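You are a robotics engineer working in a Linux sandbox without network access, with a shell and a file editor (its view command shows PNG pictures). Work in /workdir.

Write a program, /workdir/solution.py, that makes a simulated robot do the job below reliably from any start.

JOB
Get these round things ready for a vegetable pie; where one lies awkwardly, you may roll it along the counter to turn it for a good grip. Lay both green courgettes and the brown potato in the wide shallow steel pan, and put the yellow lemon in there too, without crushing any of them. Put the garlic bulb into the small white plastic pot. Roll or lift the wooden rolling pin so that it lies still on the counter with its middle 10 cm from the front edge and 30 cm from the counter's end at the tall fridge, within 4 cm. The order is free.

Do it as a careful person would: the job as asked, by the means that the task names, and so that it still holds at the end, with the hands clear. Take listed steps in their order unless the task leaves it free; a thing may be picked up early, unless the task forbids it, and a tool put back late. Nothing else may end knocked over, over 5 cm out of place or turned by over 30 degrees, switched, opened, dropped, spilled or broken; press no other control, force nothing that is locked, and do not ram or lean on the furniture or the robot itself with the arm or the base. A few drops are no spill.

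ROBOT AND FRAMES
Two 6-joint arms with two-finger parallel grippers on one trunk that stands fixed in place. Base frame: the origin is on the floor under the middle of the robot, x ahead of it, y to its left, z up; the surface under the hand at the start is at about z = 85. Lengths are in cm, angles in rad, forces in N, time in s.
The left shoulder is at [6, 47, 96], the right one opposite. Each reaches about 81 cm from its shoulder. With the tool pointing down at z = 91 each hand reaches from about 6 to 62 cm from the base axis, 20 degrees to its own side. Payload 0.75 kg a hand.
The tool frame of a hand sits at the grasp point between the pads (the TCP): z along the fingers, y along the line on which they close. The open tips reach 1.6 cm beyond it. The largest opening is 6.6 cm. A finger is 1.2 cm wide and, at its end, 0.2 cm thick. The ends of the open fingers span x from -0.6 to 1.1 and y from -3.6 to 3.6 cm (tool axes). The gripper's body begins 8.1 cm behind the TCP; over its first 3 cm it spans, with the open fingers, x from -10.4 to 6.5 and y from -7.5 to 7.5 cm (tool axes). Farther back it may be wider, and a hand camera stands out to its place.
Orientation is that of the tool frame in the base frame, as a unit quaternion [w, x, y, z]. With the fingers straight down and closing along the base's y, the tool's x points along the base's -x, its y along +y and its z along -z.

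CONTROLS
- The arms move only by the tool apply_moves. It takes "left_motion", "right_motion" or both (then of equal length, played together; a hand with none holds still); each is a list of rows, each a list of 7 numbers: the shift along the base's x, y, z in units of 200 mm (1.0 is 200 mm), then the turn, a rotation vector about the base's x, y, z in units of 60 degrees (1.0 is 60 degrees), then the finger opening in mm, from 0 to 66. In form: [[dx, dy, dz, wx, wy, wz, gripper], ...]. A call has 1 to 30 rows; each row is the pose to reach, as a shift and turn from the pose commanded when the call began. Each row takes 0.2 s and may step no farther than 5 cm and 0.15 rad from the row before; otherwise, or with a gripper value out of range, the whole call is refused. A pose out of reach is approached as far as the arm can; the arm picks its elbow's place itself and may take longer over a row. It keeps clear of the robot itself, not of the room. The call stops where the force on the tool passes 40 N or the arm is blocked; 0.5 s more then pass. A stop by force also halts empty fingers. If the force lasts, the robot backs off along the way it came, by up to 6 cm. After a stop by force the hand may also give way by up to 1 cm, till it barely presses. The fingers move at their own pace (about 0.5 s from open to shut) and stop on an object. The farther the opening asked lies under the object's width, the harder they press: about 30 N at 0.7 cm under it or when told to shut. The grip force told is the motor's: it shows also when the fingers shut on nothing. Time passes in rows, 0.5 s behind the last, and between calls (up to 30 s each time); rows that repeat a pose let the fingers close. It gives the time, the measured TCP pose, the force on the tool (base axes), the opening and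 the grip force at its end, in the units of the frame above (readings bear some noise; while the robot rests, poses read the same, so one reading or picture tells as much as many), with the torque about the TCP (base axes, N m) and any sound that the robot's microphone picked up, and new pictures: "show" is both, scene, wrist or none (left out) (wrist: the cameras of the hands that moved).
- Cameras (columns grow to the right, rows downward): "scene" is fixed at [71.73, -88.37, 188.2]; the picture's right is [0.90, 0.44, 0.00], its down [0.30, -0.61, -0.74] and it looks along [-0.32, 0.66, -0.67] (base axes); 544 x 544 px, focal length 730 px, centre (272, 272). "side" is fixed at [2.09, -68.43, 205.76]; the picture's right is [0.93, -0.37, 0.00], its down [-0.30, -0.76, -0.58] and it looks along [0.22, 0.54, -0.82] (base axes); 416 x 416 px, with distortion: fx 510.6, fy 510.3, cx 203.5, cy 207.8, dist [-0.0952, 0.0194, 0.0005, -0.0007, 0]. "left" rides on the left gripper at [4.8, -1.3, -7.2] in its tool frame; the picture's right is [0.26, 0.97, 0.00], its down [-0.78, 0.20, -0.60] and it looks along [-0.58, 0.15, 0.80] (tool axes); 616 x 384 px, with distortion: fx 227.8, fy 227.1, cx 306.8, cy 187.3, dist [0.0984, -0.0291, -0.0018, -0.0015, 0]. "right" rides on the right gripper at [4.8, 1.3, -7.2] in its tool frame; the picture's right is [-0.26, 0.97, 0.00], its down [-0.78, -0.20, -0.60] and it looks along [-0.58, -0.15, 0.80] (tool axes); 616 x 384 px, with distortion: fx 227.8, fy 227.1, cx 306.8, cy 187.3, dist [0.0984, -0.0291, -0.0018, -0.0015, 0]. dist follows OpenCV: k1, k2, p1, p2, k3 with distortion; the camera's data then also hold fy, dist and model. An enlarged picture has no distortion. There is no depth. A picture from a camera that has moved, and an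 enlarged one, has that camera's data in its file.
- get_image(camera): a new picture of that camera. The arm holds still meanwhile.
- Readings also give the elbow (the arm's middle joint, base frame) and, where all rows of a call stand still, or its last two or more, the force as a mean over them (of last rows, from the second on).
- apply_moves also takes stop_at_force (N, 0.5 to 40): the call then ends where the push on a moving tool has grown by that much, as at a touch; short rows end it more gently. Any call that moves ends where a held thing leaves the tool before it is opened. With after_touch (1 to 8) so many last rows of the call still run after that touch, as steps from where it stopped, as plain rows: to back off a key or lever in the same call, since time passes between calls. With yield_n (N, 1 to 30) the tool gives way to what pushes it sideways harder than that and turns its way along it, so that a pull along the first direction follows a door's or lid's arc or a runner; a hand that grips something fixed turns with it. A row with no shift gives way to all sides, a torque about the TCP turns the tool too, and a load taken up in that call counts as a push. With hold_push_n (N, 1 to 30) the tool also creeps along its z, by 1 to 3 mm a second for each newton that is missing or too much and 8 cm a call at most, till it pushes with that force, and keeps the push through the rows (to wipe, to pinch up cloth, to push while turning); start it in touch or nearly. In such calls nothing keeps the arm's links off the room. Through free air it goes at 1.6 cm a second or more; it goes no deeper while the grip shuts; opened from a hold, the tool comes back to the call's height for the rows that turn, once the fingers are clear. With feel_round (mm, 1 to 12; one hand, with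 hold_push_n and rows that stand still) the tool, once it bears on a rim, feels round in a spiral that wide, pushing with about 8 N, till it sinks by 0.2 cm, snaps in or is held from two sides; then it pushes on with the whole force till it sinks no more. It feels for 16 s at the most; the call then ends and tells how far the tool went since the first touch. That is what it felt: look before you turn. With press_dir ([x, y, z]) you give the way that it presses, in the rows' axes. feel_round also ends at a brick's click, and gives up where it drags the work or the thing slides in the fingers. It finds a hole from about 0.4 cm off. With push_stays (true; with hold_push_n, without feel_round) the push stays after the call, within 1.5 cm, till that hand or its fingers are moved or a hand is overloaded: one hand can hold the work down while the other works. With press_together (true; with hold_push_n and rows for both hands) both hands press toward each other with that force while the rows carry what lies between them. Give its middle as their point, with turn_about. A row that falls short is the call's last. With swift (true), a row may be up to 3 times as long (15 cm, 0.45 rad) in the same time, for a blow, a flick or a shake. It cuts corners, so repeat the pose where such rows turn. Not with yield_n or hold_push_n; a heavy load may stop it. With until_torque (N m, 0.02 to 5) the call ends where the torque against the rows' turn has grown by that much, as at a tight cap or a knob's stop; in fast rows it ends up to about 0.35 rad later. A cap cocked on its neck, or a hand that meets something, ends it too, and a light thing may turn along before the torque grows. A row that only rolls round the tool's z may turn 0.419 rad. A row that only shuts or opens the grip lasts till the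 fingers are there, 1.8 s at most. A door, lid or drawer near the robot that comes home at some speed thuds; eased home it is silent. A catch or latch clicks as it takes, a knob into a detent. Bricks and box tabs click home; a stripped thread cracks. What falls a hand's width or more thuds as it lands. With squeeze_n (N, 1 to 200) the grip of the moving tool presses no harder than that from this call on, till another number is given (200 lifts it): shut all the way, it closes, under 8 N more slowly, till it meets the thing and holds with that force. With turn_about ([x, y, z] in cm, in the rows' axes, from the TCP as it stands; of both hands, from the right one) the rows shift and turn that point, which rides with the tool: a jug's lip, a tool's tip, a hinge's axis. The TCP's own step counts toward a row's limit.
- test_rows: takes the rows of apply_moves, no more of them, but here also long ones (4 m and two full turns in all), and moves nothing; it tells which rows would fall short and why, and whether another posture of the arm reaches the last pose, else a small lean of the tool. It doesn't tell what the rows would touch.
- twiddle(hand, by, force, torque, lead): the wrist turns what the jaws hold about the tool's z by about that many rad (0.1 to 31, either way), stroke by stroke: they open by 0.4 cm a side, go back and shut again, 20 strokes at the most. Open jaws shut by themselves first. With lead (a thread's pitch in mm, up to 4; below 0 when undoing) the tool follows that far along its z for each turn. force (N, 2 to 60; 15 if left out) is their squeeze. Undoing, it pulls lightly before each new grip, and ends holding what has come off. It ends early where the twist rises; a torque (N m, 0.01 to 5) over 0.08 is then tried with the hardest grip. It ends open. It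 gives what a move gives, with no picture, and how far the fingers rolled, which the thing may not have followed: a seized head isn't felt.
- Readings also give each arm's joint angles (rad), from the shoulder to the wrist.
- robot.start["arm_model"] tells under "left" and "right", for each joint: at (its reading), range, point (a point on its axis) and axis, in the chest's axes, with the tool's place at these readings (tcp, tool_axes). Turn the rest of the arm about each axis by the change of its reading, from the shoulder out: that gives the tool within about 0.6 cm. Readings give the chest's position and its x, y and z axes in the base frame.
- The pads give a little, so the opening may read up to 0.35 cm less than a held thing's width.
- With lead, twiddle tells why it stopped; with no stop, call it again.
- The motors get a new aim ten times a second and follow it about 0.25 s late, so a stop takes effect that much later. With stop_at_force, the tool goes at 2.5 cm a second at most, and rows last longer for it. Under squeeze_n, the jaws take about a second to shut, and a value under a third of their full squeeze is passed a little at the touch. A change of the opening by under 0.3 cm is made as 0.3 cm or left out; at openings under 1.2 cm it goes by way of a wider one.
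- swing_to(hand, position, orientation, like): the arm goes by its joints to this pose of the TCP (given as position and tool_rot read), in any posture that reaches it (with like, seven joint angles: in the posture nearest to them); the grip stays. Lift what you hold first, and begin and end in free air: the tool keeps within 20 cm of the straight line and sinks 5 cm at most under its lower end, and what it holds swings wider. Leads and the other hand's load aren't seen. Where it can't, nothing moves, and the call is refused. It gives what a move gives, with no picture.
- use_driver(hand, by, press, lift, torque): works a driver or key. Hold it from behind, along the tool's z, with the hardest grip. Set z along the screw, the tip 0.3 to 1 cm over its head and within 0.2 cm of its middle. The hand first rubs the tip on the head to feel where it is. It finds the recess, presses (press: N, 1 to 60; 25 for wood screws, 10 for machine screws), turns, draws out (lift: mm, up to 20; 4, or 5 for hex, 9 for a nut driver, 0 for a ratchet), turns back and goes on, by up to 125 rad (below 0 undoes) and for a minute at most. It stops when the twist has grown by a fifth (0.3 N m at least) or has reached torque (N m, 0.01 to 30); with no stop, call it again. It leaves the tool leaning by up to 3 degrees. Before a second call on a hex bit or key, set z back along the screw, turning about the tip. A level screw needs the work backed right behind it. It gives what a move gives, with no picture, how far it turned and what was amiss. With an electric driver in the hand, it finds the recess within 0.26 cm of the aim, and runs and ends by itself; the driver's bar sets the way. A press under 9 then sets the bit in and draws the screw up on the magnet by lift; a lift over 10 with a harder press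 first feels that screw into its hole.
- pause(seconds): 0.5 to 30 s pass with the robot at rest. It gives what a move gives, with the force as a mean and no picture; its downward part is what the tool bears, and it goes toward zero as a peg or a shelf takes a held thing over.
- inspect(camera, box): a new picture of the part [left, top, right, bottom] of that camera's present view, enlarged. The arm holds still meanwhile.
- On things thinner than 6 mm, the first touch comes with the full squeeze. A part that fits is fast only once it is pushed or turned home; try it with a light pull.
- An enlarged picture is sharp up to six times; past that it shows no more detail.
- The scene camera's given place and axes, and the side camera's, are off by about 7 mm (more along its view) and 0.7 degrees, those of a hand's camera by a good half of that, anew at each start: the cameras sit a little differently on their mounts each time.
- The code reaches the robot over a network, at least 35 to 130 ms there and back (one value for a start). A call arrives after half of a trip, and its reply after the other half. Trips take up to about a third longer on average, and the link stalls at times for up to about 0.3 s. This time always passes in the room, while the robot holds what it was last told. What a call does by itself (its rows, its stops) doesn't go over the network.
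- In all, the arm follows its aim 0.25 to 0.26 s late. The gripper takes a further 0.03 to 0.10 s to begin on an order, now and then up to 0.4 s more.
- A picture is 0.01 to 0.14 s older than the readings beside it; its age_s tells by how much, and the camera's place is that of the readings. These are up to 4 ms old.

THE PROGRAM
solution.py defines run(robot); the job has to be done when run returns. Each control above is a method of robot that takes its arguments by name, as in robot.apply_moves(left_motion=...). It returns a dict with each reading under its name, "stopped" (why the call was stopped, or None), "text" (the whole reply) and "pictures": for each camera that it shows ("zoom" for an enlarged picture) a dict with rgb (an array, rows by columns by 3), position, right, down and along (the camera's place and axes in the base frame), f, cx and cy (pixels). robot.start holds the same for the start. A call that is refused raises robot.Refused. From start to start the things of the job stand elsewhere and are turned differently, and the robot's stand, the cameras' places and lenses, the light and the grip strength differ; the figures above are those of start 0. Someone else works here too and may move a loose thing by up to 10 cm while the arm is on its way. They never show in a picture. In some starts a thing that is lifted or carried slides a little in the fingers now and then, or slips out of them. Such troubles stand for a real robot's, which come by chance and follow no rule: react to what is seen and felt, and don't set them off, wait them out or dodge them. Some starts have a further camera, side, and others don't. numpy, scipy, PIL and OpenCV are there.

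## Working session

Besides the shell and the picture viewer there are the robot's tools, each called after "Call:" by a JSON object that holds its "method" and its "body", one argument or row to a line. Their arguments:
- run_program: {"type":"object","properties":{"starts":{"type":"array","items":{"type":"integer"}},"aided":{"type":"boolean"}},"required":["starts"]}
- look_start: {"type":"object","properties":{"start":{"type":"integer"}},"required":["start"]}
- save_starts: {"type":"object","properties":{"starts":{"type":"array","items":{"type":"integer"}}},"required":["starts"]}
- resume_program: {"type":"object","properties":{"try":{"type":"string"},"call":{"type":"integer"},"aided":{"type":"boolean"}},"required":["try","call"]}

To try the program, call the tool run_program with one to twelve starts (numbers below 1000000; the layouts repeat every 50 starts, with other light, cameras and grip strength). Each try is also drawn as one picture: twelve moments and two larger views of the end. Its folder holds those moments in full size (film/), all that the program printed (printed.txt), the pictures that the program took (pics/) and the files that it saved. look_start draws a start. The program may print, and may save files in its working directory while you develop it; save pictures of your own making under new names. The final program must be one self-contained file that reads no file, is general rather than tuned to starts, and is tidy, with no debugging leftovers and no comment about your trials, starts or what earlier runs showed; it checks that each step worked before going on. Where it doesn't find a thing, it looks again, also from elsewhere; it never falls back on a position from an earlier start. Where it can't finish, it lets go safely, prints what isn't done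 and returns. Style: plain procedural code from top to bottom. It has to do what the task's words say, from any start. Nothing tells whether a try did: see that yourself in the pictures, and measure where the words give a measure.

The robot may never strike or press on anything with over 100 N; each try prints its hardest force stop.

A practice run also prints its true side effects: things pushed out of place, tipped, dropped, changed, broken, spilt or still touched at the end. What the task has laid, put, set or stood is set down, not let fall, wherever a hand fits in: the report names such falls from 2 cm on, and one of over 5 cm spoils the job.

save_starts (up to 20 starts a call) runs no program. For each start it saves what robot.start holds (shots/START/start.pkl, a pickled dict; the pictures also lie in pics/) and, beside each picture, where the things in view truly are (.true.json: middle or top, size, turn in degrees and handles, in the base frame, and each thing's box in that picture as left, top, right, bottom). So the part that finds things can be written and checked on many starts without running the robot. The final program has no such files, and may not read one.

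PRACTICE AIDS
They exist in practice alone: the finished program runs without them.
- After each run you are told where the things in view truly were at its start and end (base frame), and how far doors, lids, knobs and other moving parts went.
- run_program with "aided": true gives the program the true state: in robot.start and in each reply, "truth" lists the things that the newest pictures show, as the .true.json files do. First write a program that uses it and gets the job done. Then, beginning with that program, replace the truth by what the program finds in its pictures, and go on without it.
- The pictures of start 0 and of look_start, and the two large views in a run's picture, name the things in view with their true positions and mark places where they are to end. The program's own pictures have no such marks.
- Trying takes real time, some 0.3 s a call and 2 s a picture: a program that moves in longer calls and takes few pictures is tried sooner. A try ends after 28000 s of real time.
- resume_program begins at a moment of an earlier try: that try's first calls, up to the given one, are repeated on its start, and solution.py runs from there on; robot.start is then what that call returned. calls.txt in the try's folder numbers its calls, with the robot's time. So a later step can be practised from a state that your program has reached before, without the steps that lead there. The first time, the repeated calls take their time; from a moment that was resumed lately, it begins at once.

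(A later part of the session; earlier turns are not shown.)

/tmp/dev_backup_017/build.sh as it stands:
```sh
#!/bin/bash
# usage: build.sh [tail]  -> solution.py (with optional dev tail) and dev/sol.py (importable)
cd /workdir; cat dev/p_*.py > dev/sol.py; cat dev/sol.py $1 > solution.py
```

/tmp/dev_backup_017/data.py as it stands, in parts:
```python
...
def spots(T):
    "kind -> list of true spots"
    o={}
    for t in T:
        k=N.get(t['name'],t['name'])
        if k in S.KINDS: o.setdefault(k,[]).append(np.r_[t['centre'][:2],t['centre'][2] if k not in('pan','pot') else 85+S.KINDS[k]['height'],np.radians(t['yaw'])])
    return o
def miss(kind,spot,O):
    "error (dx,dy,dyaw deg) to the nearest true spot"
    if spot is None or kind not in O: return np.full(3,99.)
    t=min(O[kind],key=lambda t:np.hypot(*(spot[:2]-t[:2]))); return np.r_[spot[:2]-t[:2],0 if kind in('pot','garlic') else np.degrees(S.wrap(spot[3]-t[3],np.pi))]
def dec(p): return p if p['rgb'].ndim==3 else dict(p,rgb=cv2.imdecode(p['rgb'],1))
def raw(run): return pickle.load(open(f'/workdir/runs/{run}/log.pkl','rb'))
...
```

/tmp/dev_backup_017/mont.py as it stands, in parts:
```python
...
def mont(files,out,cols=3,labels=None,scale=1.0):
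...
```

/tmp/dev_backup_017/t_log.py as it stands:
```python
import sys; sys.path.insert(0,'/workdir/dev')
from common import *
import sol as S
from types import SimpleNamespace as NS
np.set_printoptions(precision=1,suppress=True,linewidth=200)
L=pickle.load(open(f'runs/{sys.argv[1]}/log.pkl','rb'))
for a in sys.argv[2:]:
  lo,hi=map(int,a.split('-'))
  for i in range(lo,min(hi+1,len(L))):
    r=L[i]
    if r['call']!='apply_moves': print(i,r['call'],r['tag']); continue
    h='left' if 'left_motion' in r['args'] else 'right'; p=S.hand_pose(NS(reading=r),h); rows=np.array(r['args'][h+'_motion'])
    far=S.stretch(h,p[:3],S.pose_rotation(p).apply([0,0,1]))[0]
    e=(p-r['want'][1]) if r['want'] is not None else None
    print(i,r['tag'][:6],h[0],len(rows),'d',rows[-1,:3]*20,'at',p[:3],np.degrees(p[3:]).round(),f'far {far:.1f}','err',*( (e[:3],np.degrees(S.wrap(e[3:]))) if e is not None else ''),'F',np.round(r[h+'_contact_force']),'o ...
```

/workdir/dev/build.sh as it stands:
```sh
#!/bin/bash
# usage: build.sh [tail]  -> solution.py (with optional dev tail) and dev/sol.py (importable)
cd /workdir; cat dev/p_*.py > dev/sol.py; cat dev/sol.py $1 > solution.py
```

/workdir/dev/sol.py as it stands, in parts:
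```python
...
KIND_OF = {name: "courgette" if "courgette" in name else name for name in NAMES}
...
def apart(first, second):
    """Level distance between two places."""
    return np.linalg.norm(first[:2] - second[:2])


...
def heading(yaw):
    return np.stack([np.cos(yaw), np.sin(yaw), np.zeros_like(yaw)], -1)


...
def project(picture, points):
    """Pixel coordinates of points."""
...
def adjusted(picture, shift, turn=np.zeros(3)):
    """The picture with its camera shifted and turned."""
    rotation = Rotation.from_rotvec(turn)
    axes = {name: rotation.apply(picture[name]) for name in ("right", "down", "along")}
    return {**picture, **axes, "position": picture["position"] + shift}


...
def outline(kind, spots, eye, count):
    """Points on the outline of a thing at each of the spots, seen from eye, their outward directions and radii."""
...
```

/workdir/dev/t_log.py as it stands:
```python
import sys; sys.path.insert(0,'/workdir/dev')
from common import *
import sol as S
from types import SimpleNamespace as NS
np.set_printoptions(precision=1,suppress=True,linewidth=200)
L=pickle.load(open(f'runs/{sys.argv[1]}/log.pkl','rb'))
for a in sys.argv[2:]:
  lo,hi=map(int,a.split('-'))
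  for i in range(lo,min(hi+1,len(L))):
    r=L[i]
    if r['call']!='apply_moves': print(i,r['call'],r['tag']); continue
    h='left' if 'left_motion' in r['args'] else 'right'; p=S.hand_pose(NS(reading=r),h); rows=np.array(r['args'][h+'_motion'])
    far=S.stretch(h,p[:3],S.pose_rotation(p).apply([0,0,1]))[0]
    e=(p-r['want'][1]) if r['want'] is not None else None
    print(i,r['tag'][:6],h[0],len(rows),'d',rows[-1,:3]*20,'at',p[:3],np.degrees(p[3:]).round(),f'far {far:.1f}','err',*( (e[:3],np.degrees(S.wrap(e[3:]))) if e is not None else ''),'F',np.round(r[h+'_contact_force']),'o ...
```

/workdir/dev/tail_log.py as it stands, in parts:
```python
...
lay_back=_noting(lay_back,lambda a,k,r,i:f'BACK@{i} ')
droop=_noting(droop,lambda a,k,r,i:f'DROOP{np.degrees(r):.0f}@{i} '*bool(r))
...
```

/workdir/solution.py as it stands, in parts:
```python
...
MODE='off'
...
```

Call:
{"method": "run_program", "body": {
  "starts": [358,365,366,367],
  "aided": true
}}

```text
start 358: the program ran to its end; ended at 427 s after 237 calls; force stops 0; side effects: none; picture: runs/024_start358/film.png
truly, at the start (base frame, cm): courgette middle [55.5, -27.3, 87.1], turned -12.0 degrees; wide steel pan middle [56.2, 4.3, 88.2], turned -88.0 degrees; courgette middle [37.5, 25.4, 87.1], turned -178.0 degrees; unpeeled potato middle [34.6, 35.7, 87.4], turned 138.0 degrees; garlic middle [42.3, 39.0, 87.1], turned -162.0 degrees; deli pot middle [59.5, 34.8, 88.1], turned -164.0 degrees; lemon middle [34.8, -27.0, 87.6], turned -14.0 degrees; rolling pin middle [33.0, 1.7, 87.6], turned -90.0 degrees; cooled counter top top [66.0, -45.0, 85.0], turned -90.0 degrees; mince portion middle [61.0, -63.0, 88.9], turned 67.0 degrees; wiping cloth middle [40.2, -85.1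, 85.0], its own corners [[26.3, -74.4, 85.1], [29.2, -98.2, 85.1], [53.2, -95.5, 85.1], [50.3, -71.8, 85.1]], 100% lying open; mince portion middle [61.0, -73.0, 88.9], turned 56.0 degrees; mince portion middle [61.0, -53.0, 88.9], turned -174.0 degrees; prep board middle [66.0, -63.0, 85.9], turned -88.0 degrees; mince portion middle [71.0, -63.0, 88.9], turned -101.0 degrees; mince portion middle [71.0, -53.0, 88.9], turned 175.0 degrees
truly, at the end (base frame, cm): courgette middle [60.3, -0.4, 87.5], turned 50.0 degrees; wide steel pan middle [56.3, 4.3, 88.2], turned -88.0 degrees; courgette middle [57.1, 12.9, 87.1], turned -164.0 degrees; unpeeled potato middle [52.6, 4.2, 87.8], turned 131.0 degrees; garlic middle [59.7, 34.8, 87.4], turned 147.0 degrees; deli pot middle [59.0, 34.5, 88.1], turned -158.0 degrees; lemon middle [49.3, -0.7, 87.9], turned 13.0 degrees; rolling pin middle [34.9, 20.2, 87.6], turned -92.0 degrees; cooled counter top top [66.0, -45.0, 85.0], turned -90.0 degrees
truly, parts that move: top cold drawer slides from 0 (shut) to 460 (open) mm: 0 at the start, 0 to 0 on the way, 0 at the end
PAN@30 gar:l pot:l [off 3.9]DROOP-60@83 DROOP-60@84 DROOP-55@85 DROOP-55@87 BACK@100 ASIDE@100 sec:l FAIL@100 sec:l lem:r [off 3.4]DROOP-45@163 DROOP-45@164 DROOP-45@165 DROOP-45@167 BACK@181 ASIDE@181 fir:r FAIL@181 fir:r rol:l All is in place.

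start 365: the program ran to its end; ended at 414 s after 233 calls; force stops 0; side effects: none; picture: runs/024_start365/film.png
truly, at the start (base frame, cm): courgette middle [40.3, -27.9, 87.1], turned -93.0 degrees; wide steel pan middle [58.4, 3.4, 88.2], turned 9.0 degrees; courgette middle [54.5, 25.5, 87.1], turned -179.0 degrees; unpeeled potato middle [29.0, 32.8, 87.4], turned 101.0 degrees; garlic middle [44.7, 40.0, 87.1], turned -14.0 degrees; deli pot middle [54.4, 42.3, 88.1], turned 37.0 degrees; lemon middle [30.4, -43.5, 87.6], turned -142.0 degrees; rolling pin middle [33.0, 0.6, 87.6], turned -90.0 degrees; cooled counter top top [66.0, -35.0, 85.0], turned -90.0 degrees
truly, at the end (base frame, cm): courgette middle [59.0, 0.6, 87.1], turned -144.0 degrees; wide steel pan middle [58.1, 3.2, 88.2], turned 9.0 degrees; courgette middle [56.3, 5.9, 87.5], turned -141.0 degrees; unpeeled potato middle [48.5, 8.2, 87.8], turned 107.0 degrees; garlic middle [54.1, 42.1, 87.4], turned -46.0 degrees; deli pot middle [54.3, 41.9, 88.1], turned 34.0 degrees; lemon middle [47.7, -3.3, 88.1], turned -147.0 degrees; rolling pin middle [34.0, 30.6, 87.5], turned -90.0 degrees; cooled counter top top [66.0, -35.0, 85.0], turned -90.0 degrees
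PAN@31 gar:l pot:l lem:r [off 3.4]DROOP-65@105 DROOP-65@106 DROOP-65@107 DROOP-70@109 BACK@122 ASIDE@122 sec:r FAIL@122 sec:r [off -3.8]DROOP35@161 DROOP-70@162 DROOP-70@163 DROOP35@165 BACK@177 ASIDE@177 fir:l FAIL@177 fir:l rol:l All is in place.

start 366: the program ran to its end; ended at 477 s after 274 calls; force stops 0; side effects: none; picture: runs/024_start366/film.png
truly, at the start (base frame, cm): courgette middle [51.8, -28.3, 87.1], turned 12.0 degrees; wide steel pan middle [60.5, -7.2, 88.2], turned 0.0 degrees; courgette middle [49.2, 14.0, 87.1], turned -173.0 degrees; unpeeled potato middle [30.9, 34.6, 87.4], turned -147.0 degrees; garlic middle [42.4, 36.5, 87.1], turned 128.0 degrees; deli pot middle [54.4, 29.8, 88.1], turned 169.0 degrees; lemon middle [42.6, -39.2, 87.6], turned -169.0 degrees; rolling pin middle [33.0, -1.8, 87.6], turned -90.0 degrees; cooled counter top top [66.0, -35.0, 85.0], turned -90.0 degrees
truly, at the end (base frame, cm): courgette middle [59.9, -13.3, 87.1], turned 14.0 degrees; wide steel pan middle [60.5, -7.2, 88.2], turned 0.0 degrees; courgette middle [57.1, -1.2, 87.4], turned 12.0 degrees; unpeeled potato middle [62.4, -5.7, 87.8], turned -121.0 degrees; garlic middle [53.4, 28.5, 87.4], turned 94.0 degrees; deli pot middle [53.8, 28.6, 88.1], turned 166.0 degrees; lemon middle [51.1, -10.9, 87.9], turned 175.0 degrees; rolling pin middle [34.1, 31.9, 87.5], turned -94.0 degrees; cooled counter top top [66.0, -35.0, 85.0], turned -90.0 degrees
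truly, parts that move: top cold drawer slides from 0 (shut) to 460 (open) mm: 0 at the start, 0 to 0 on the way, 0 at the end
PAN@30 gar:l lem:r [off 4.3]DROOP-50@81 DROOP-50@82 DROOP-50@83 DROOP-50@85 BACK@99 ASIDE@99 fir:r FAIL@99 fir:r rol:r pot:l pot:r [off -3.6]sec:l sec:r rol:l All is in place.

start 367: the program ran to its end; ended at 498 s after 284 calls; force stops 0; side effects: none; picture: runs/024_start367/film.png
truly, at the start (base frame, cm): courgette middle [57.1, -22.6, 87.1], turned -53.0 degrees; wide steel pan middle [57.9, 9.5, 88.2], turned -169.0 degrees; courgette middle [48.0, 32.9, 87.1], turned 0.0 degrees; unpeeled potato middle [31.0, 41.6, 87.4], turned 174.0 degrees; garlic middle [41.2, 44.8, 87.1], turned -78.0 degrees; deli pot middle [60.4, 43.5, 88.1], turned 138.0 degrees; lemon middle [42.2, -22.6, 87.6], turned -81.0 degrees; rolling pin middle [33.0, 9.9, 87.6], turned -90.0 degrees; cooled counter top top [66.0, -45.0, 85.0], turned -90.0 degrees; mince portion middle [61.0, -63.0, 88.9], turned 67.0 degrees; mince portion middle [61.0, -53.0, 88.9], turned -174.0 degrees; mince portion middle [61.0, -73.0, 88.9], turned 56.0 degrees; wiping cloth middle [40.2, -85.1, 85.0], its own corners [[26.3, -74.4, 85.1], [29.2, -98.2, 85.1], [53.2, -95.5, 85.1], [50.3, -71.8, 85.1]], 100% lying open; prep board middle [66.0, -63.0, 85.9], turned -88.0 degrees; mince portion middle [71.0, -63.0, 88.9], turned -101.0 degrees; mince portion middle [71.0, -53.0, 88.9], turned 175.0 degrees
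truly, at the end (base frame, cm): courgette middle [60.4, 7.2, 87.1], turned 164.0 degrees; wide steel pan middle [57.9, 9.6, 88.2], turned -169.0 degrees; courgette middle [62.4, 14.2, 87.5], turned -17.0 degrees; unpeeled potato middle [47.0, 12.4, 87.8], turned -159.0 degrees; garlic middle [61.1, 42.4, 87.5], turned -109.0 degrees; deli pot middle [60.6, 42.9, 88.1], turned 137.0 degrees; lemon middle [49.3, 4.2, 87.9], turned -177.0 degrees; rolling pin middle [33.5, 20.9, 87.5], turned -78.0 degrees; cooled counter top top [66.0, -45.0, 85.0], turned -90.0 degrees
truly, parts that move: top cold drawer slides from 0 (shut) to 460 (open) mm: 0 at the start, 0 to 0 on the way, 0 at the end
PAN@30 gar:l pot:l [off 4.5]DROOP-65@81 DROOP-65@82 DROOP-65@83 DROOP-65@85 BACK@93 ASIDE@93 sec:l FAIL@93 sec:l lem:r [off -3.5]DROOP65@157 DROOP65@159 DROOP65@160 DROOP65@162 BACK@175 ASIDE@175 fir:r FAIL@175 fir:r fir:r fir:l rol:l All is in place.
```

```bash
cd /workdir/dev; ./build.sh dev/tail_log.py; grep -c "MODE" ../solution.py
```

```text
0
```

Call:
{"method": "run_program", "body": {
  "starts": [368,369,400,401,402,403,404,405,406,407,408,409],
  "aided": false
}}

```text
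start 368: the program ran to its end; ended at 359 s after 199 calls; force stops 0; side effects: none; picture: runs/025_start368/film.png
truly, at the start (base frame, cm): courgette middle [58.6, -11.4, 87.1], turned -125.0 degrees; wide steel pan middle [61.3, 15.2, 88.2], turned 10.0 degrees; courgette middle [47.8, 37.9, 87.1], turned -7.0 degrees; unpeeled potato middle [34.1, 46.2, 87.4], turned 175.0 degrees; garlic middle [44.2, 48.9, 87.1], turned 107.0 degrees; deli pot middle [59.9, 50.5, 88.1], turned -19.0 degrees; lemon middle [29.4, -12.3, 87.6], turned 72.0 degrees; rolling pin middle [28.9, 18.0, 87.6], turned -84.0 degrees; cooled counter top top [66.0, -40.0, 85.0], turned -90.0 degrees; mince portion middle [61.0, -48.0, 88.9], turned -174.0 degrees; mince portion middle [61.0, -58.0, 88.9], turned 67.0 degrees
truly, at the end (base frame, cm): courgette middle [66.0, 17.1, 87.1], turned -48.0 degrees; wide steel pan middle [61.3, 15.2, 88.2], turned 10.0 degrees; courgette middle [59.1, 14.7, 87.5], turned -63.0 degrees; unpeeled potato middle [51.0, 17.4, 87.8], turned -158.0 degrees; garlic middle [60.2, 51.0, 87.4], turned 60.0 degrees; deli pot middle [60.3, 50.9, 88.1], turned -24.0 degrees; lemon middle [55.5, 9.0, 88.0], turned 157.0 degrees; rolling pin middle [34.3, 24.0, 87.5], turned -87.0 degrees; cooled counter top top [66.0, -40.0, 85.0], turned -90.0 degrees
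truly, parts that move: top cold drawer slides from 0 (shut) to 460 (open) mm: 0 at the start, 0 to 0 on the way, 0 at the end
PAN@30 gar:l pot:l sec:l lem:l fir:r fir:l rol:l All is in place.

start 369: the program ran to its end; ended at 375 s after 202 calls; force stops 1, the hardest at 40 N; side effects: none; picture: runs/025_start369/film.png
truly, at the start (base frame, cm): courgette middle [40.3, -47.3, 87.1], turned -114.0 degrees; wide steel pan middle [55.0, -15.3, 88.2], turned -97.0 degrees; courgette middle [43.0, 9.8, 87.1], turned 0.0 degrees; unpeeled potato middle [26.3, 22.2, 87.4], turned -33.0 degrees; garlic middle [35.9, 26.5, 87.1], turned 80.0 degrees; deli pot middle [49.0, 21.3, 88.1], turned -16.0 degrees; lemon middle [28.1, -54.9, 87.6], turned -162.0 degrees; rolling pin middle [27.0, -15.7, 87.6], turned -95.0 degrees; cooled counter top top [61.0, -40.0, 85.0], turned -90.0 degrees
truly, at the end (base frame, cm): courgette middle [55.6, -15.5, 87.5], turned 178.0 degrees; wide steel pan middle [55.0, -15.3, 88.2], turned -97.0 degrees; courgette middle [56.4, -5.6, 87.1], turned 12.0 degrees; unpeeled potato middle [50.3, -23.1, 87.8], turned 73.0 degrees; garlic middle [49.0, 21.6, 87.5], turned 33.0 degrees; deli pot middle [48.9, 21.3, 88.1], turned -16.0 degrees; lemon middle [58.0, -24.7, 87.9], turned 114.0 degrees; rolling pin middle [29.6, 25.0, 87.6], turned -89.0 degrees; cooled counter top top [61.0, -40.0, 85.0], turned -90.0 degrees
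truly, parts that move: top cold drawer slides from 0 (shut) to 460 (open) mm: 0 at the start, 0 to 0 on the way, 0 at the end
PAN@31 SEARCH garlic@36 gar:l lem:r fir:r sec:r pot:l pot:r STOP 185 stopped in row 4 (left hand): ; rol:l All is in place.

start 400: the program ran to its end; ended at 348 s after 202 calls; force stops 0; side effects: none; picture: runs/025_start400/film.png
truly, at the start (base frame, cm): courgette middle [46.2, -14.9, 87.1], turned -159.0 degrees; wide steel pan middle [52.5, 8.1, 88.2], turned -174.0 degrees; courgette middle [43.0, 31.4, 87.1], turned 0.0 degrees; unpeeled potato middle [35.8, 41.1, 87.4], turned 18.0 degrees; garlic middle [29.1, 48.8, 87.1], turned -93.0 degrees; deli pot middle [59.4, 30.6, 88.1], turned -86.0 degrees; lemon middle [37.2, -31.2, 87.6], turned -159.0 degrees; rolling pin middle [23.6, 5.0, 87.6], turned 86.0 degrees; cooled counter top top [61.0, -40.0, 85.0], turned -90.0 degrees
truly, at the end (base frame, cm): courgette middle [58.3, 8.8, 87.5], turned -66.0 degrees; wide steel pan middle [52.5, 8.1, 88.2], turned -174.0 degrees; courgette middle [51.4, 8.0, 87.5], turned -66.0 degrees; unpeeled potato middle [43.9, 11.7, 87.8], turned -10.0 degrees; garlic middle [59.4, 29.4, 87.5], turned 167.0 degrees; deli pot middle [59.4, 30.3, 88.1], turned -84.0 degrees; lemon middle [46.2, 2.5, 88.0], turned -116.0 degrees; rolling pin middle [30.4, 25.5, 87.5], turned 94.0 degrees; cooled counter top top [61.0, -40.0, 85.0], turned -90.0 degrees
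truly, parts that move: top cold drawer slides from 0 (shut) to 460 (open) mm: 0 at the start, 0 to 0 on the way, 0 at the end
PAN@30 pot:l gar:l sec:l lem:r fir:r fir:l rol:l All is in place.

start 401: the program ran to its end; ended at 416 s after 227 calls; force stops 0; side effects: none; picture: runs/025_start401/film.png
truly, at the start (base frame, cm): courgette middle [55.0, -40.1, 87.1], turned 2.0 degrees; wide steel pan middle [60.9, -12.0, 88.2], turned 100.0 degrees; courgette middle [46.0, 10.8, 87.1], turned -178.0 degrees; unpeeled potato middle [29.1, 27.2, 87.4], turned -76.0 degrees; garlic middle [46.5, 31.7, 87.1], turned 51.0 degrees; deli pot middle [67.0, 17.7, 88.1], turned -19.0 degrees; lemon middle [30.5, -34.3, 87.6], turned -76.0 degrees; rolling pin middle [31.1, -7.7, 87.6], turned 89.0 degrees; cooled counter top top [66.0, -45.0, 85.0], turned -90.0 degrees
truly, at the end (base frame, cm): courgette middle [61.4, -20.0, 87.5], turned 13.0 degrees; wide steel pan middle [60.8, -12.0, 88.2], turned 100.0 degrees; courgette middle [59.0, -4.0, 87.5], turned 29.0 degrees; unpeeled potato middle [63.8, -10.1, 87.8], turned 57.0 degrees; garlic middle [66.1, 18.4, 87.4], turned 12.0 degrees; deli pot middle [66.4, 17.5, 88.1], turned -19.0 degrees; lemon middle [53.6, -14.4, 87.9], turned -167.0 degrees; rolling pin middle [35.5, 19.7, 87.6], turned 86.0 degrees; cooled counter top top [66.0, -45.0, 85.0], turned -90.0 degrees
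truly, parts that move: top cold drawer slides from 0 (shut) to 460 (open) mm: 0 at the start, 0 to 0 on the way, 0 at the end; middle counter door turns from 0 (shut) to 105 (open) degrees: 0 at the start, 0 to 0 on the way, 0 at the end
PAN@29 lem:r fir:r gar:l pot:l pot:r sec:l sec:r rol:l All is in place.

start 402: the program ran to its end; ended at 401 s after 209 calls; force stops 2, the hardest at 40 N; side effects: none; picture: runs/025_start402/film.png
truly, at the start (base frame, cm): courgette middle [43.1, -43.9, 87.1], turned -95.0 degrees; wide steel pan middle [55.0, -8.3, 88.2], turned -9.0 degrees; courgette middle [42.4, 16.1, 87.1], turned -174.0 degrees; unpeeled potato middle [26.3, 14.6, 87.4], turned 22.0 degrees; garlic middle [46.4, 32.6, 87.1], turned -85.0 degrees; deli pot middle [62.0, 25.2, 88.1], turned -47.0 degrees; lemon middle [32.2, -39.8, 87.6], turned -13.0 degrees; rolling pin middle [27.7, -13.6, 87.6], turned 93.0 degrees; cooled counter top top [61.0, -40.0, 85.0], turned -90.0 degrees; mince portion middle [56.0, -48.0, 88.9], turned -174.0 degrees
truly, at the end (base frame, cm): courgette middle [61.9, -10.6, 87.5], turned -112.0 degrees; wide steel pan middle [55.0, -8.3, 88.2], turned -9.0 degrees; courgette middle [50.2, -5.7, 87.5], turned 125.0 degrees; unpeeled potato middle [58.2, -2.5, 87.8], turned 62.0 degrees; garlic middle [63.2, 24.1, 87.5], turned 172.0 degrees; deli pot middle [62.1, 24.6, 88.1], turned -50.0 degrees; lemon middle [46.2, -13.2, 88.0], turned 109.0 degrees; rolling pin middle [30.4, 25.2, 87.5], turned 88.0 degrees; cooled counter top top [61.0, -40.0, 85.0], turned -90.0 degrees
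truly, parts that move: top cold drawer slides from 0 (shut) to 460 (open) mm: 0 at the start, 0 to 0 on the way, 0 at the end
PAN@31 SEARCH pot@35 lem:r SEARCH pot@62 STOP 81 stopped in row 2 (left hand): ; gar:l SEARCH pot@98 sec:r fir:l STOP 162 stopped in row 2 (right hand):; pot:r STOP 189 stopped in row 8 (left hand): ; rol:l All is in place.

start 403: the program ran to its end; ended at 389 s after 226 calls; force stops 0; side effects: none; picture: runs/025_start403/film.png
truly, at the start (base frame, cm): courgette middle [51.1, -12.4, 87.1], turned 62.0 degrees; wide steel pan middle [47.3, 15.9, 88.2], turned -88.0 degrees; courgette middle [48.9, 40.3, 87.1], turned -12.0 degrees; unpeeled potato middle [26.9, 53.8, 87.4], turned -50.0 degrees; garlic middle [38.5, 47.1, 87.1], turned -80.0 degrees; deli pot middle [57.7, 54.6, 88.1], turned -28.0 degrees; lemon middle [36.4, -22.0, 87.6], turned -179.0 degrees; rolling pin middle [24.4, 22.5, 87.6], turned -89.0 degrees; cooled counter top top [61.0, -35.0, 85.0], turned -90.0 degrees; mince portion middle [56.0, -43.0, 88.9], turned -174.0 degrees; mince portion middle [56.0, -53.0, 88.9], turned 67.0 degrees; mince portion middle [56.0, -63.0, 88.9], turned 56.0 degrees; wiping cloth middle [35.2, -75.1, 85.0], its own corners [[21.3, -64.4, 85.1], [24.2, -88.2, 85.1], [48.2, -85.5, 85.1], [45.4, -61.8, 85.1]], 100% lying open; burger bun middle [68.7, 45.6, 87.1]; prep board middle [61.0, -53.0, 85.9], turned -88.0 degrees
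truly, at the end (base frame, cm): courgette middle [47.2, 15.9, 87.5], turned -174.0 degrees; wide steel pan middle [47.3, 15.9, 88.2], turned -88.0 degrees; courgette middle [46.9, 23.8, 87.5], turned 20.0 degrees; unpeeled potato middle [52.5, 8.5, 87.8], turned -39.0 degrees; garlic middle [57.4, 55.6, 87.4], turned -15.0 degrees; deli pot middle [57.6, 54.8, 88.1], turned -27.0 degrees; lemon middle [42.6, 7.8, 88.0], turned -88.0 degrees; rolling pin middle [28.5, 28.6, 87.5], turned -87.0 degrees; cooled counter top top [61.0, -35.0, 85.0], turned -90.0 degrees
truly, parts that move: top cold drawer slides from 0 (shut) to 460 (open) mm: 0 at the start, 0 to 0 on the way, 0 at the end
PAN@30 gar:l sec:l pot:l lem:r fir:r fir:l rol:l rol:l All is in place.

start 404: the program ran to its end; ended at 419 s after 228 calls; force stops 0; side effects: none; picture: runs/025_start404/film.png
truly, at the start (base frame, cm): courgette middle [57.6, -10.7, 87.1], turned 171.0 degrees; wide steel pan middle [61.4, 10.5, 88.2], turned 3.0 degrees; courgette middle [63.4, 32.4, 87.1], turned 162.0 degrees; unpeeled potato middle [39.7, 49.5, 87.4], turned 83.0 degrees; garlic middle [47.8, 43.4, 87.1], turned -115.0 degrees; deli pot middle [67.8, 48.0, 88.1], turned -81.0 degrees; lemon middle [41.1, -14.5, 87.6], turned 101.0 degrees; rolling pin middle [38.0, 14.6, 87.6], turned -90.0 degrees; cooled counter top top [71.0, -40.0, 85.0], turned -90.0 degrees; mince portion middle [66.0, -48.0, 88.9], turned -174.0 degrees
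truly, at the end (base frame, cm): courgette middle [65.9, 14.2, 87.1], turned 152.0 degrees; wide steel pan middle [61.3, 10.5, 88.2], turned 3.0 degrees; courgette middle [60.2, 7.5, 87.5], turned 167.0 degrees; unpeeled potato middle [50.9, 15.7, 87.8], turned 11.0 degrees; garlic middle [68.4, 48.5, 87.4], turned -93.0 degrees; deli pot middle [67.6, 48.5, 88.1], turned -81.0 degrees; lemon middle [52.2, 3.9, 87.9], turned 89.0 degrees; rolling pin middle [39.3, 25.3, 87.6], turned -91.0 degrees; cooled counter top top [71.0, -40.0, 85.0], turned -90.0 degrees
truly, parts that move: top cold drawer slides from 0 (shut) to 460 (open) mm: 0 at the start, 0 to 0 on the way, 0 at the end
PAN@30 gar:l pot:l sec:l lem:r lem:l fir:r fir:l rol:l All is in place.

start 405: the program ran to its end; ended at 308 s after 174 calls; force stops 0; side effects: none; picture: runs/025_start405/film.png
truly, at the start (base frame, cm): courgette middle [57.5, -31.5, 87.1], turned -139.0 degrees; wide steel pan middle [55.5, -2.5, 88.2], turned -78.0 degrees; courgette middle [45.3, 22.1, 87.1], turned 178.0 degrees; unpeeled potato middle [30.3, 24.5, 87.4], turned -75.0 degrees; garlic middle [30.4, 36.3, 87.1], turned -175.0 degrees; deli pot middle [51.2, 40.6, 88.1], turned 52.0 degrees; lemon middle [36.0, -40.8, 87.6], turned -147.0 degrees; rolling pin middle [28.9, -3.0, 87.6], turned -90.0 degrees; cooled counter top top [66.0, -45.0, 85.0], turned -90.0 degrees
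truly, at the end (base frame, cm): courgette middle [56.7, -9.5, 87.5], turned -165.0 degrees; wide steel pan middle [55.5, -2.5, 88.2], turned -79.0 degrees; courgette middle [55.9, 2.5, 87.5], turned 145.0 degrees; unpeeled potato middle [47.8, 1.9, 87.8], turned 17.0 degrees; garlic middle [51.4, 39.6, 87.5], turned -93.0 degrees; deli pot middle [51.4, 40.0, 88.1], turned 53.0 degrees; lemon middle [49.7, -5.7, 87.9], turned -170.0 degrees; rolling pin middle [35.7, 19.6, 87.5], turned -100.0 degrees; cooled counter top top [66.0, -45.0, 85.0], turned -90.0 degrees
truly, parts that move: top cold drawer slides from 0 (shut) to 460 (open) mm: 0 at the start, 0 to 0 on the way, 0 at the end
PAN@30 SEARCH garlic@32 gar:l lem:r pot:l fir:r sec:l rol:l All is in place.

start 406: the program ran to its end; ended at 303 s after 172 calls; force stops 0; side effects: none; picture: runs/025_start406/film.png
truly, at the start (base frame, cm): courgette middle [50.5, -25.6, 87.1], turned 12.0 degrees; wide steel pan middle [53.1, -2.5, 88.2], turned 86.0 degrees; courgette middle [48.0, 19.6, 87.1], turned 0.0 degrees; unpeeled potato middle [30.5, 36.9, 87.4], turned 164.0 degrees; garlic middle [40.6, 35.7, 87.1], turned -64.0 degrees; deli pot middle [50.7, 31.6, 88.1], turned 166.0 degrees; lemon middle [27.8, -36.1, 87.6], turned 147.0 degrees; rolling pin middle [31.7, -6.6, 87.6], turned 98.0 degrees; cooled counter top top [66.0, -35.0, 85.0], turned -90.0 degrees
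truly, at the end (base frame, cm): courgette middle [55.5, -7.6, 87.5], turned 55.0 degrees; wide steel pan middle [53.1, -2.5, 88.2], turned 86.0 degrees; courgette middle [53.8, 5.6, 87.5], turned -4.0 degrees; unpeeled potato middle [50.1, -1.5, 87.8], turned 133.0 degrees; garlic middle [51.3, 32.6, 87.4], turned -88.0 degrees; deli pot middle [51.4, 32.5, 88.1], turned 160.0 degrees; lemon middle [45.8, -10.1, 88.0], turned 173.0 degrees; rolling pin middle [33.9, 28.4, 87.5], turned 92.0 degrees; cooled counter top top [66.0, -35.0, 85.0], turned -90.0 degrees
truly, parts that move: top cold drawer slides from 0 (shut) to 460 (open) mm: 0 at the start, 0 to 0 on the way, 0 at the end; middle counter door turns from 0 (shut) to 105 (open) degrees: 0 at the start, 0 to 0 on the way, 0 at the end
PAN@30 gar:l lem:r pot:l fir:r sec:l rol:l All is in place.

start 407: the program ran to its end; ended at 406 s after 231 calls; force stops 1, the hardest at 40 N; side effects: none; picture: runs/025_start407/film.png
truly, at the start (base frame, cm): courgette middle [51.1, -17.2, 87.1], turned -39.0 degrees; wide steel pan middle [60.1, 7.5, 88.2], turned 0.0 degrees; courgette middle [51.3, 36.7, 87.1], turned 3.0 degrees; unpeeled potato middle [34.0, 49.3, 87.4], turned -105.0 degrees; garlic middle [46.1, 50.4, 87.1], turned -4.0 degrees; deli pot middle [55.7, 50.4, 88.1], turned 98.0 degrees; lemon middle [37.5, -20.9, 87.6], turned -99.0 degrees; rolling pin middle [32.4, 16.0, 87.6], turned 81.0 degrees; cooled counter top top [66.0, -40.0, 85.0], turned -90.0 degrees; mince portion middle [61.0, -48.0, 88.9], turned -174.0 degrees; mince portion middle [61.0, -58.0, 88.9], turned 67.0 degrees
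truly, at the end (base frame, cm): courgette middle [64.4, 11.0, 87.5], turned 169.0 degrees; wide steel pan middle [60.1, 7.5, 88.2], turned 0.0 degrees; courgette middle [60.3, 6.7, 87.1], turned -10.0 degrees; unpeeled potato middle [51.0, 12.6, 87.8], turned -168.0 degrees; garlic middle [56.1, 51.3, 87.5], turned -2.0 degrees; deli pot middle [55.8, 50.7, 88.1], turned 99.0 degrees; lemon middle [53.9, 0.8, 88.0], turned 133.0 degrees; rolling pin middle [34.7, 24.2, 87.5], turned 95.0 degrees; cooled counter top top [66.0, -40.0, 85.0], turned -90.0 degrees
PAN@30 gar:l pot:l sec:l lem:r lem:l fir:r fir:l STOP 201 stopped in row 2 (left hand): ; rol:l All is in place.

start 408: the program ran to its end; ended at 317 s after 177 calls; force stops 0; side effects: none; picture: runs/025_start408/film.png
truly, at the start (base frame, cm): courgette middle [55.5, -27.3, 87.1], turned -12.0 degrees; wide steel pan middle [56.2, 4.3, 88.2], turned -88.0 degrees; courgette middle [37.5, 25.4, 87.1], turned -178.0 degrees; unpeeled potato middle [34.6, 35.7, 87.4], turned 138.0 degrees; garlic middle [42.3, 39.0, 87.1], turned -162.0 degrees; deli pot middle [59.5, 34.8, 88.1], turned -164.0 degrees; lemon middle [34.8, -27.0, 87.6], turned -14.0 degrees; rolling pin middle [33.0, 1.7, 87.6], turned -90.0 degrees; cooled counter top top [66.0, -45.0, 85.0], turned -90.0 degrees; mince portion middle [61.0, -63.0, 88.9], turned 67.0 degrees; wiping cloth middle [40.2, -85.1, 85.0], its own corners [[26.3, -74.4, 85.1], [29.2, -98.2, 85.1], [53.2, -95.5, 85.1], [50.4, -71.8, 85.1]], 100% lying open; mince portion middle [61.0, -73.0, 88.9], turned 56.0 degrees; mince portion middle [61.0, -53.0, 88.9], turned -174.0 degrees; prep board middle [66.0, -63.0, 85.9],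 turned -88.0 degrees; mince portion middle [71.0, -63.0, 88.9], turned -101.0 degrees; mince portion middle [71.0, -53.0, 88.9], turned 175.0 degrees
truly, at the end (base frame, cm): courgette middle [56.2, -3.2, 87.5], turned 19.0 degrees; wide steel pan middle [56.2, 4.3, 88.2], turned -88.0 degrees; courgette middle [59.2, 10.5, 87.5], turned 140.0 degrees; unpeeled potato middle [50.0, 10.2, 87.8], turned -170.0 degrees; garlic middle [59.9, 34.4, 87.4], turned 154.0 degrees; deli pot middle [59.0, 34.5, 88.1], turned -158.0 degrees; lemon middle [53.0, 4.1, 88.0], turned 74.0 degrees; rolling pin middle [34.3, 20.3, 87.6], turned -91.0 degrees; cooled counter top top [66.0, -45.0, 85.0], turned -90.0 degrees
truly, parts that move: top cold drawer slides from 0 (shut) to 460 (open) mm: 0 at the start, 0 to 0 on the way, 0 at the end
PAN@30 gar:l pot:l SHORT 91; lem:r fir:r sec:l rol:l All is in place.

start 409: the program ran to its end; ended at 442 s after 226 calls; force stops 0; side effects: none; picture: runs/025_start409/film.png
truly, at the start (base frame, cm): courgette middle [52.8, -30.9, 87.1], turned -100.0 degrees; wide steel pan middle [60.7, -4.2, 88.2], turned 1.0 degrees; courgette middle [40.5, 18.9, 87.1], turned -178.0 degrees; unpeeled potato middle [33.7, 28.5, 87.4], turned 103.0 degrees; garlic middle [42.0, 28.2, 87.1], turned -131.0 degrees; deli pot middle [60.9, 38.3, 88.1], turned -96.0 degrees; lemon middle [29.4, -45.1, 87.6], turned -167.0 degrees; rolling pin middle [30.8, -7.7, 87.6], turned -76.0 degrees; cooled counter top top [66.0, -45.0, 85.0], turned -90.0 degrees
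truly, at the end (base frame, cm): courgette middle [59.0, -2.6, 87.5], turned -151.0 degrees; wide steel pan middle [60.7, -4.2, 88.2], turned 1.0 degrees; courgette middle [64.0, -6.5, 87.5], turned 49.0 degrees; unpeeled potato middle [53.4, 2.1, 87.8], turned 102.0 degrees; garlic middle [61.6, 38.3, 87.5], turned -140.0 degrees; deli pot middle [60.8, 38.6, 88.1], turned -95.0 degrees; lemon middle [52.1, -11.0, 87.9], turned 179.0 degrees; rolling pin middle [35.7, 19.2, 87.5], turned -86.0 degrees; cooled counter top top [66.0, -45.0, 85.0], turned -90.0 degrees
truly, parts that move: top cold drawer slides from 0 (shut) to 460 (open) mm: 0 at the start, 0 to 0 on the way, 0 at the end; middle counter door turns from 0 (shut) to 105 (open) degrees: 0 at the start, 0 to 0 on the way, 0 at the end
PAN@30 PAN@36 gar:l fir:r lem:r pot:l PAN@133 sec:l PAN@161 sec:r PAN@193 rol:l PAN@220 PAN@226 All is in place.
```

```bash
cd /workdir/dev; export OMP_NUM_THREADS=1; python3 - <<'E' | cut -c1-260
from data import *
ims=[];labs=[]
for s,name in ((403,'rolling pin'),(406,'rolling pin'),(409,'pan'),(402,'pot')):
    L=raw(f'025_start{s}'); sv=[(j,n) for j,r in enumerate(L) for n in r.get('notes',[]) if n['f']=='survey']
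    print(s,'corner',[n['corner'][:2].round(1).tolist() for j,n in sv[::3]],'last',[n['things'][name][:2].round(1).tolist() for j,n in sv[-4:]])
    print('   scores',[round(float(n['result'][0]),2) for r in L for n in r.get('notes',[]) if n['f']=='best_fit' and n['args'][0]==name][:22])
    j,n=sv[-2]; k=next(k for k in range(n['n'],j+1) if 'scene' in L[k]['pictures']); v=S.adjusted(dec(L[k]['pictures']['scene']),*L[0]['cal'][0]); im=v['rgb'][...,::-1].copy()
    c=n['corner']; P=np.vstack([S.outline(S.KIND_OF[name],n['things'][name],v['position'],40)[0]]+[c[:3]+d*S.heading(c[3]) for d in range(0,40,4)]+[c[:3]-d*S.heading(c[3]+np.pi/2) for d in range(0,80,4)])
    for q in S.project(v,P): cv2.circle(im,tuple(q.astype(int)),1,(255,255,0),-1)
    ims.append(im); labs.append(str(s))
mont(ims,'a.jpg',2,labs)
E
```

```text
403 corner [[19.8, 60.5], [19.8, 60.2], [19.8, 60.3], [19.8, 60.3]] last [[24.4, 22.8], [28.0, 31.9], [28.4, 30.2], [28.4, 30.2]]
   scores [0.75, 0.88, 0.88, 0.89, 0.88, 0.88, 0.88, 0.9, 0.86, 0.85, 0.79, 0.82, 0.97, 0.84, 0.96, 0.95, 0.81, 0.8]
406 corner [[25.0, 59.3], [25.0, 59.4], [25.0, 59.4]] last [[31.5, -6.6], [31.5, -6.6], [33.9, 28.3], [33.9, 28.2]]
   scores [0.79, 0.9, 0.91, 0.9, 0.9, 0.9, 1.04, 0.68, 0.99, 0.82, 0.94, 0.94]
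409 corner [[25.2, 49.6], [25.2, 49.6], [25.1, 49.6], [25.0, 49.6]] last [[61.0, -4.5], [61.1, -4.6], [61.0, -4.4], [61.0, -5.0]]
   scores [0.5, 0.56, 0.6, 0.51, 0.59, 0.5, 0.54, 0.5, 0.49, 0.46, 0.49, 0.41, 0.44, 0.46, 0.47, 0.48]
402 corner [[20.3, 55.5], [20.3, 55.4], [20.3, 55.4]] last [[61.7, 23.8], [61.7, 23.8], [61.7, 23.8], [61.7, 23.8]]
   scores [0.42, 0.7, 0.27, 0.76, 0.54, 0.7, 0.26, 0.76, 0.69, 0.54, 0.69, 0.28, 0.72, 0.42, 0.42, 0.27, 0.35, 0.58, 0.56, 0.55, 0.55, 0.56]
```

View /workdir/dev/a.jpg

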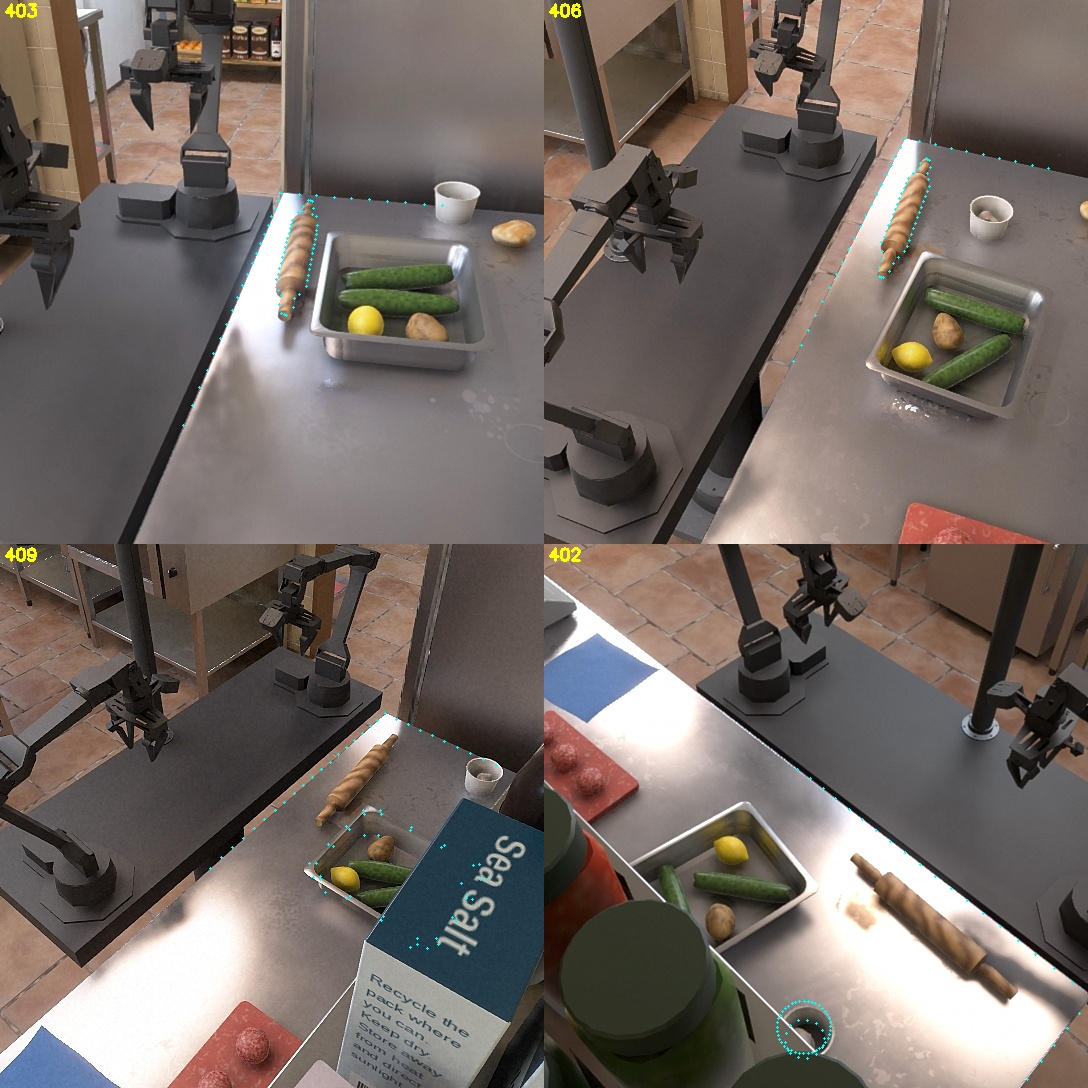

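```bash
cd /workdir/dev; export OMP_NUM_THREADS=1; cat > t_early.py <<'E'
from data import *
import glob
T={}
for d in sorted(glob.glob('/workdir/runs/0[12][0-9]_start*')):
    run=os.path.basename(d); k=int(run[9:])%50
    if k in T or not os.path.exists(d+'/log.pkl') or run[:3] in('022','025') or run[:3]>'025': continue
    L=raw(run)
    if L[0].get('truth') and len(spots(L[0]['truth']))==7 and len(spots(L[0]['truth'])['courgette'])==2: T[k]=spots(L[0]['truth'])
print(sorted(T))
for run in sorted(os.path.basename(d) for p in sys.argv[1].split(',') for d in glob.glob(f'/workdir/runs/{p}_start*')):
    L=raw(run); k=int(run[9:])%50; out=[]
    sv=[(j,n) for j,r in enumerate(L) for n in r.get('notes',[]) if n['f']=='survey']
    if k in T:
        out+=[f'first {m} {miss(S.KIND_OF[m],s,T[k]).round(1)}' for m,s in sv[0][1]['things'].items() if np.hypot(*miss(S.KIND_OF[m],s,T[k])[:2])>1.5]
    for j,n in sv[1:]:
        out+=[f'{m}@{j} {(s-n["before"][m])[:2].round(1)}' for m,s in n['things'].items() if m in n['before'] and S.apart(s,n['before'][m])>3]
    if out: print(run,*out)
E
python3 t_early.py 022,025 | cut -c1-250 | head -20; cd ..; for a in "025_start402 80-82" "025_start402 161-163" "025_start402 189-189" "025_start369 185-185" "025_start407 200-202"; do python3 dev/t_log.py $a | cut -c1-170; done
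```

```text
80  l 3 d [0. 0. 0.] at [62.6 24.8 90.4] [-22.  -0. -17.] far 56.5 err F [-8.  4.  1.] op 2.8 11.2  
81  l 2 d [-0.4 -0.   1.2] at [62.  24.9 90.9] [-22.  -0. -16.] far 56.5 err [-0.2  0.1 -0.7] [-0.1 -0.2  1.2] F [-12.   4.  -3.] op 0.72 0.8 STOP 
82  l 3 d [0. 0. 0.] at [62.1 24.9 90.8] [-22.  -0. -16.] far 56.5 err F [ 9. -3.  3.] op 5.12 0.0  
161  r 11 d [-0.7 -3.5 12.5] at [25.2 13.  97.8] [ 11.   8. -29.] far 59.7 err F [ 6. 33.  1.] op 5.5 14.7  
162  r 2 d [-0.1 -0.3  0.7] at [25.1 12.8 98.1] [ 11.   8. -29.] far 59.7 err F [ -3. -13.  -3.] op 5.5 15.5 STOP 
163  r 4 d [-0.2 -1.1  3.6] at [24.9 12.  99.5] [ 11.   7. -28.] far 59.9 err F [ -2.  -9. -11.] op 5.5 14.3  
189  l 8 d [-0.5  1.3  8.6] at [ 27.  -12.4  88.9] [-86.  -2. -24.] far 56.5 err F [-2.  7. -3.] op 4.85 30.9 STOP 
185  l 22 d [ 8.2 20.6  0.1] at [ 26.3 -14.1  89.8] [-97.   7. -23.] far 57.6 err [ -3.7 -38.9  -3.2] [-7.2  6.7  6.7] F [ 2. -5.  1.] op 5.03 24.5 STOP 
200  l 2 d [-0.5  0.3  1.9] at [63.4 12.  94.8] [-16. -10. -29.] far 59.4 err F [ 32. -21.   3.] op 4.85 0.1  
201  l 22 d [-26.4  -4.7   8.4] at [63.1 12.1 95.5] [-16. -10. -29.] far 59.2 err [ 56.1 -13.9 -16.5] [ 74.2  -9.8 -29. ] F [-17.  10.  -1.] op 6.55 0.1 STOP 
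202  l 22 d [-12.2  -3.4   4.6] at [51.3  8.8 98.6] [-26.  -8. -24.] far 54.9 err [ 44.3 -17.1 -13.4] [ 63.5  -7.9 -23.6] F [ 18. -15.   3.] op 6.55 0.1  Traceback (most recent call last):
  File "/workdir/dev/t_early.py", line 7, in <module>
    L=raw(run)
  File "/workdir/dev/data.py", line 19, in raw
    def raw(run): return pickle.load(open(f'/workdir/runs/{run}/log.pkl','rb'))
                         ~~~~~~~~~~~^^^^^^^^^^^^^^^^^^^^^^^^^^^^^^^^^^^^^^^^^^^
EOFError: Ran out of input
```

```bash
cd /workdir/dev; export OMP_NUM_THREADS=1; sed -i "s/if k in T or not os.path.exists(d+'\/log.pkl')/if k in T or not os.path.exists(d+'\/log.pkl') or os.path.getsize(d+'\/log.pkl')<1000/" t_early.py; python3 t_early.py 022,025 2>&1 | cut -c1-250 | head -20; cd ..; python3 dev/t_log.py 025_start369 180-188 | cut -c1-170;  python3 dev/t_log.py 025_start402 72-79 | cut -c1-170
```

```text
Traceback (most recent call last):
  File "/workdir/dev/t_early.py", line 7, in <module>
    L=raw(run)
  File "/workdir/dev/data.py", line 19, in raw
    def raw(run): return pickle.load(open(f'/workdir/runs/{run}/log.pkl','rb'))
                         ~~~~~~~~~~~^^^^^^^^^^^^^^^^^^^^^^^^^^^^^^^^^^^^^^^^^^^
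EOFError: Ran out of input
180  l 2 d [ 0.  -1.  -1.5] at [ 26.8 -15.4  89.1] [-96.  10. -30.] far 56.4 err [-0.1 -0.1  0.1] [-0.2  0.   0.2] F [-10.  27.  -2.] op 6.58 0.0  
181  l 2 d [ 0.2 -0.6 -1.3] at [ 27.  -16.   87.7] [-97.  10. -29.] far 56.9 err [-0.   0.  -0.1] [-0.3  0.   0.5] F [-9. 26.  0.] op 6.58 0.1  
182  l 3 d [0. 0. 0.] at [ 27.  -16.   87.7] [-96.  10. -30.] far 56.9 err F [-10.  28.   0.] op 5.03 24.1  
183  l 6 d [-0.2  0.7  5.3] at [ 26.6 -15.1  88.7] [-97.   8. -26.] far 57.3 err F [ -1.   2. -14.] op 5.03 24.0  
184  l 2 d [-0.2  0.5  2.8] at [ 26.4 -14.6  89.4] [-97.   7. -25.] far 57.4 err F [  7. -18. -19.] op 5.03 23.8  
185  l 22 d [ 8.2 20.6  0.1] at [ 26.3 -14.1  89.8] [-97.   7. -23.] far 57.6 err [ -3.7 -38.9  -3.2] [-7.2  6.7  6.7] F [ 2. -5.  1.] op 5.03 24.5 STOP 
186  l 22 d [5.7 8.9 2.5] at [31.8 -5.1 89.9] [-96.   4. -23.] far 52.4 err [  1.8 -29.9  -3.1] [-5.6  3.7  7.1] F [ 15. -24.  -5.] op 5.01 23.4  
187  l 22 d [-1.2 28.8  0.9] at [30.8 23.3 93.5] [-90.  -1. -30.] far 32.2 err [ 0.8 -1.5  0.5] [-0.4 -0.6  0.3] F [13. -9. -6.] op 5.01 23.8  
188  l 2 d [-0.7  1.1 -0.3] at [30.1 24.6 93.4] [-90.  -1. -31.] far 30.9 err [ 0.1 -0.2  0.4] [-0.  -0.7 -0.5] F [12. -8. -7.] op 5.01 24.2  
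72  l 6 d [ 2.1 -0.8 -2.6] at [61.6 24.9 94.9] [-22.  -0. -17.] far 56.9 err [-0.  -0.2  0. ] [-0.4 -0.3  0.1] F [-23.   8.  -4.] op 4.42 10.6  
73  l 2 d [ 0.4  0.  -1.8] at [62.3 24.8 93.5] [-22.  -0. -18.] far 56.7 err [ 0.3 -0.2  0.5] [-0.1 -0.  -1.1] F [ 4. -1.  6.] op 4.42 10.2  
74  l 2 d [-0.  0. -2.] at [62.1 24.9 91.6] [-22.  -0. -17.] far 56.4 err [-0.1  0.   0.1] [ 0.1 -0.1 -0. ] F [ 4. -2.  6.] op 4.42 10.7  
75  l 2 d [ 0.3 -0.1 -1.3] at [62.3 24.8 90. ] [-22.   0. -17.] far 56.3 err [-0.1  0.1 -0.3] [0.2 0.1 0.4] F [-12.   4.   2.] op 4.42 10.7  
76  l 3 d [0. 0. 0.] at [62.5 24.8 90.1] [-22.   0. -17.] far 56.4 err F [-10.   4.   2.] op 4.75 0.0  
77  l 3 d [0. 0. 0.] at [62.6 24.8 90.2] [-22.  -0. -17.] far 56.4 err F [-2. -0.  5.] op 3.12 10.9  
78  l 2 d [-0.2 -0.   0.7] at [62.5 24.8 90.2] [-22.  -0. -17.] far 56.4 err [ 0.2  0.  -0.7] [ 0.  -0.  -0.2] F [14. -6.  5.] op 3.1 10.5  
79  l 3 d [0. 0. 0.] at [62.6 24.8 90.4] [-22.  -0. -17.] far 56.5 err F [ 9. -4.  4.] op 5.0 0.0  
```

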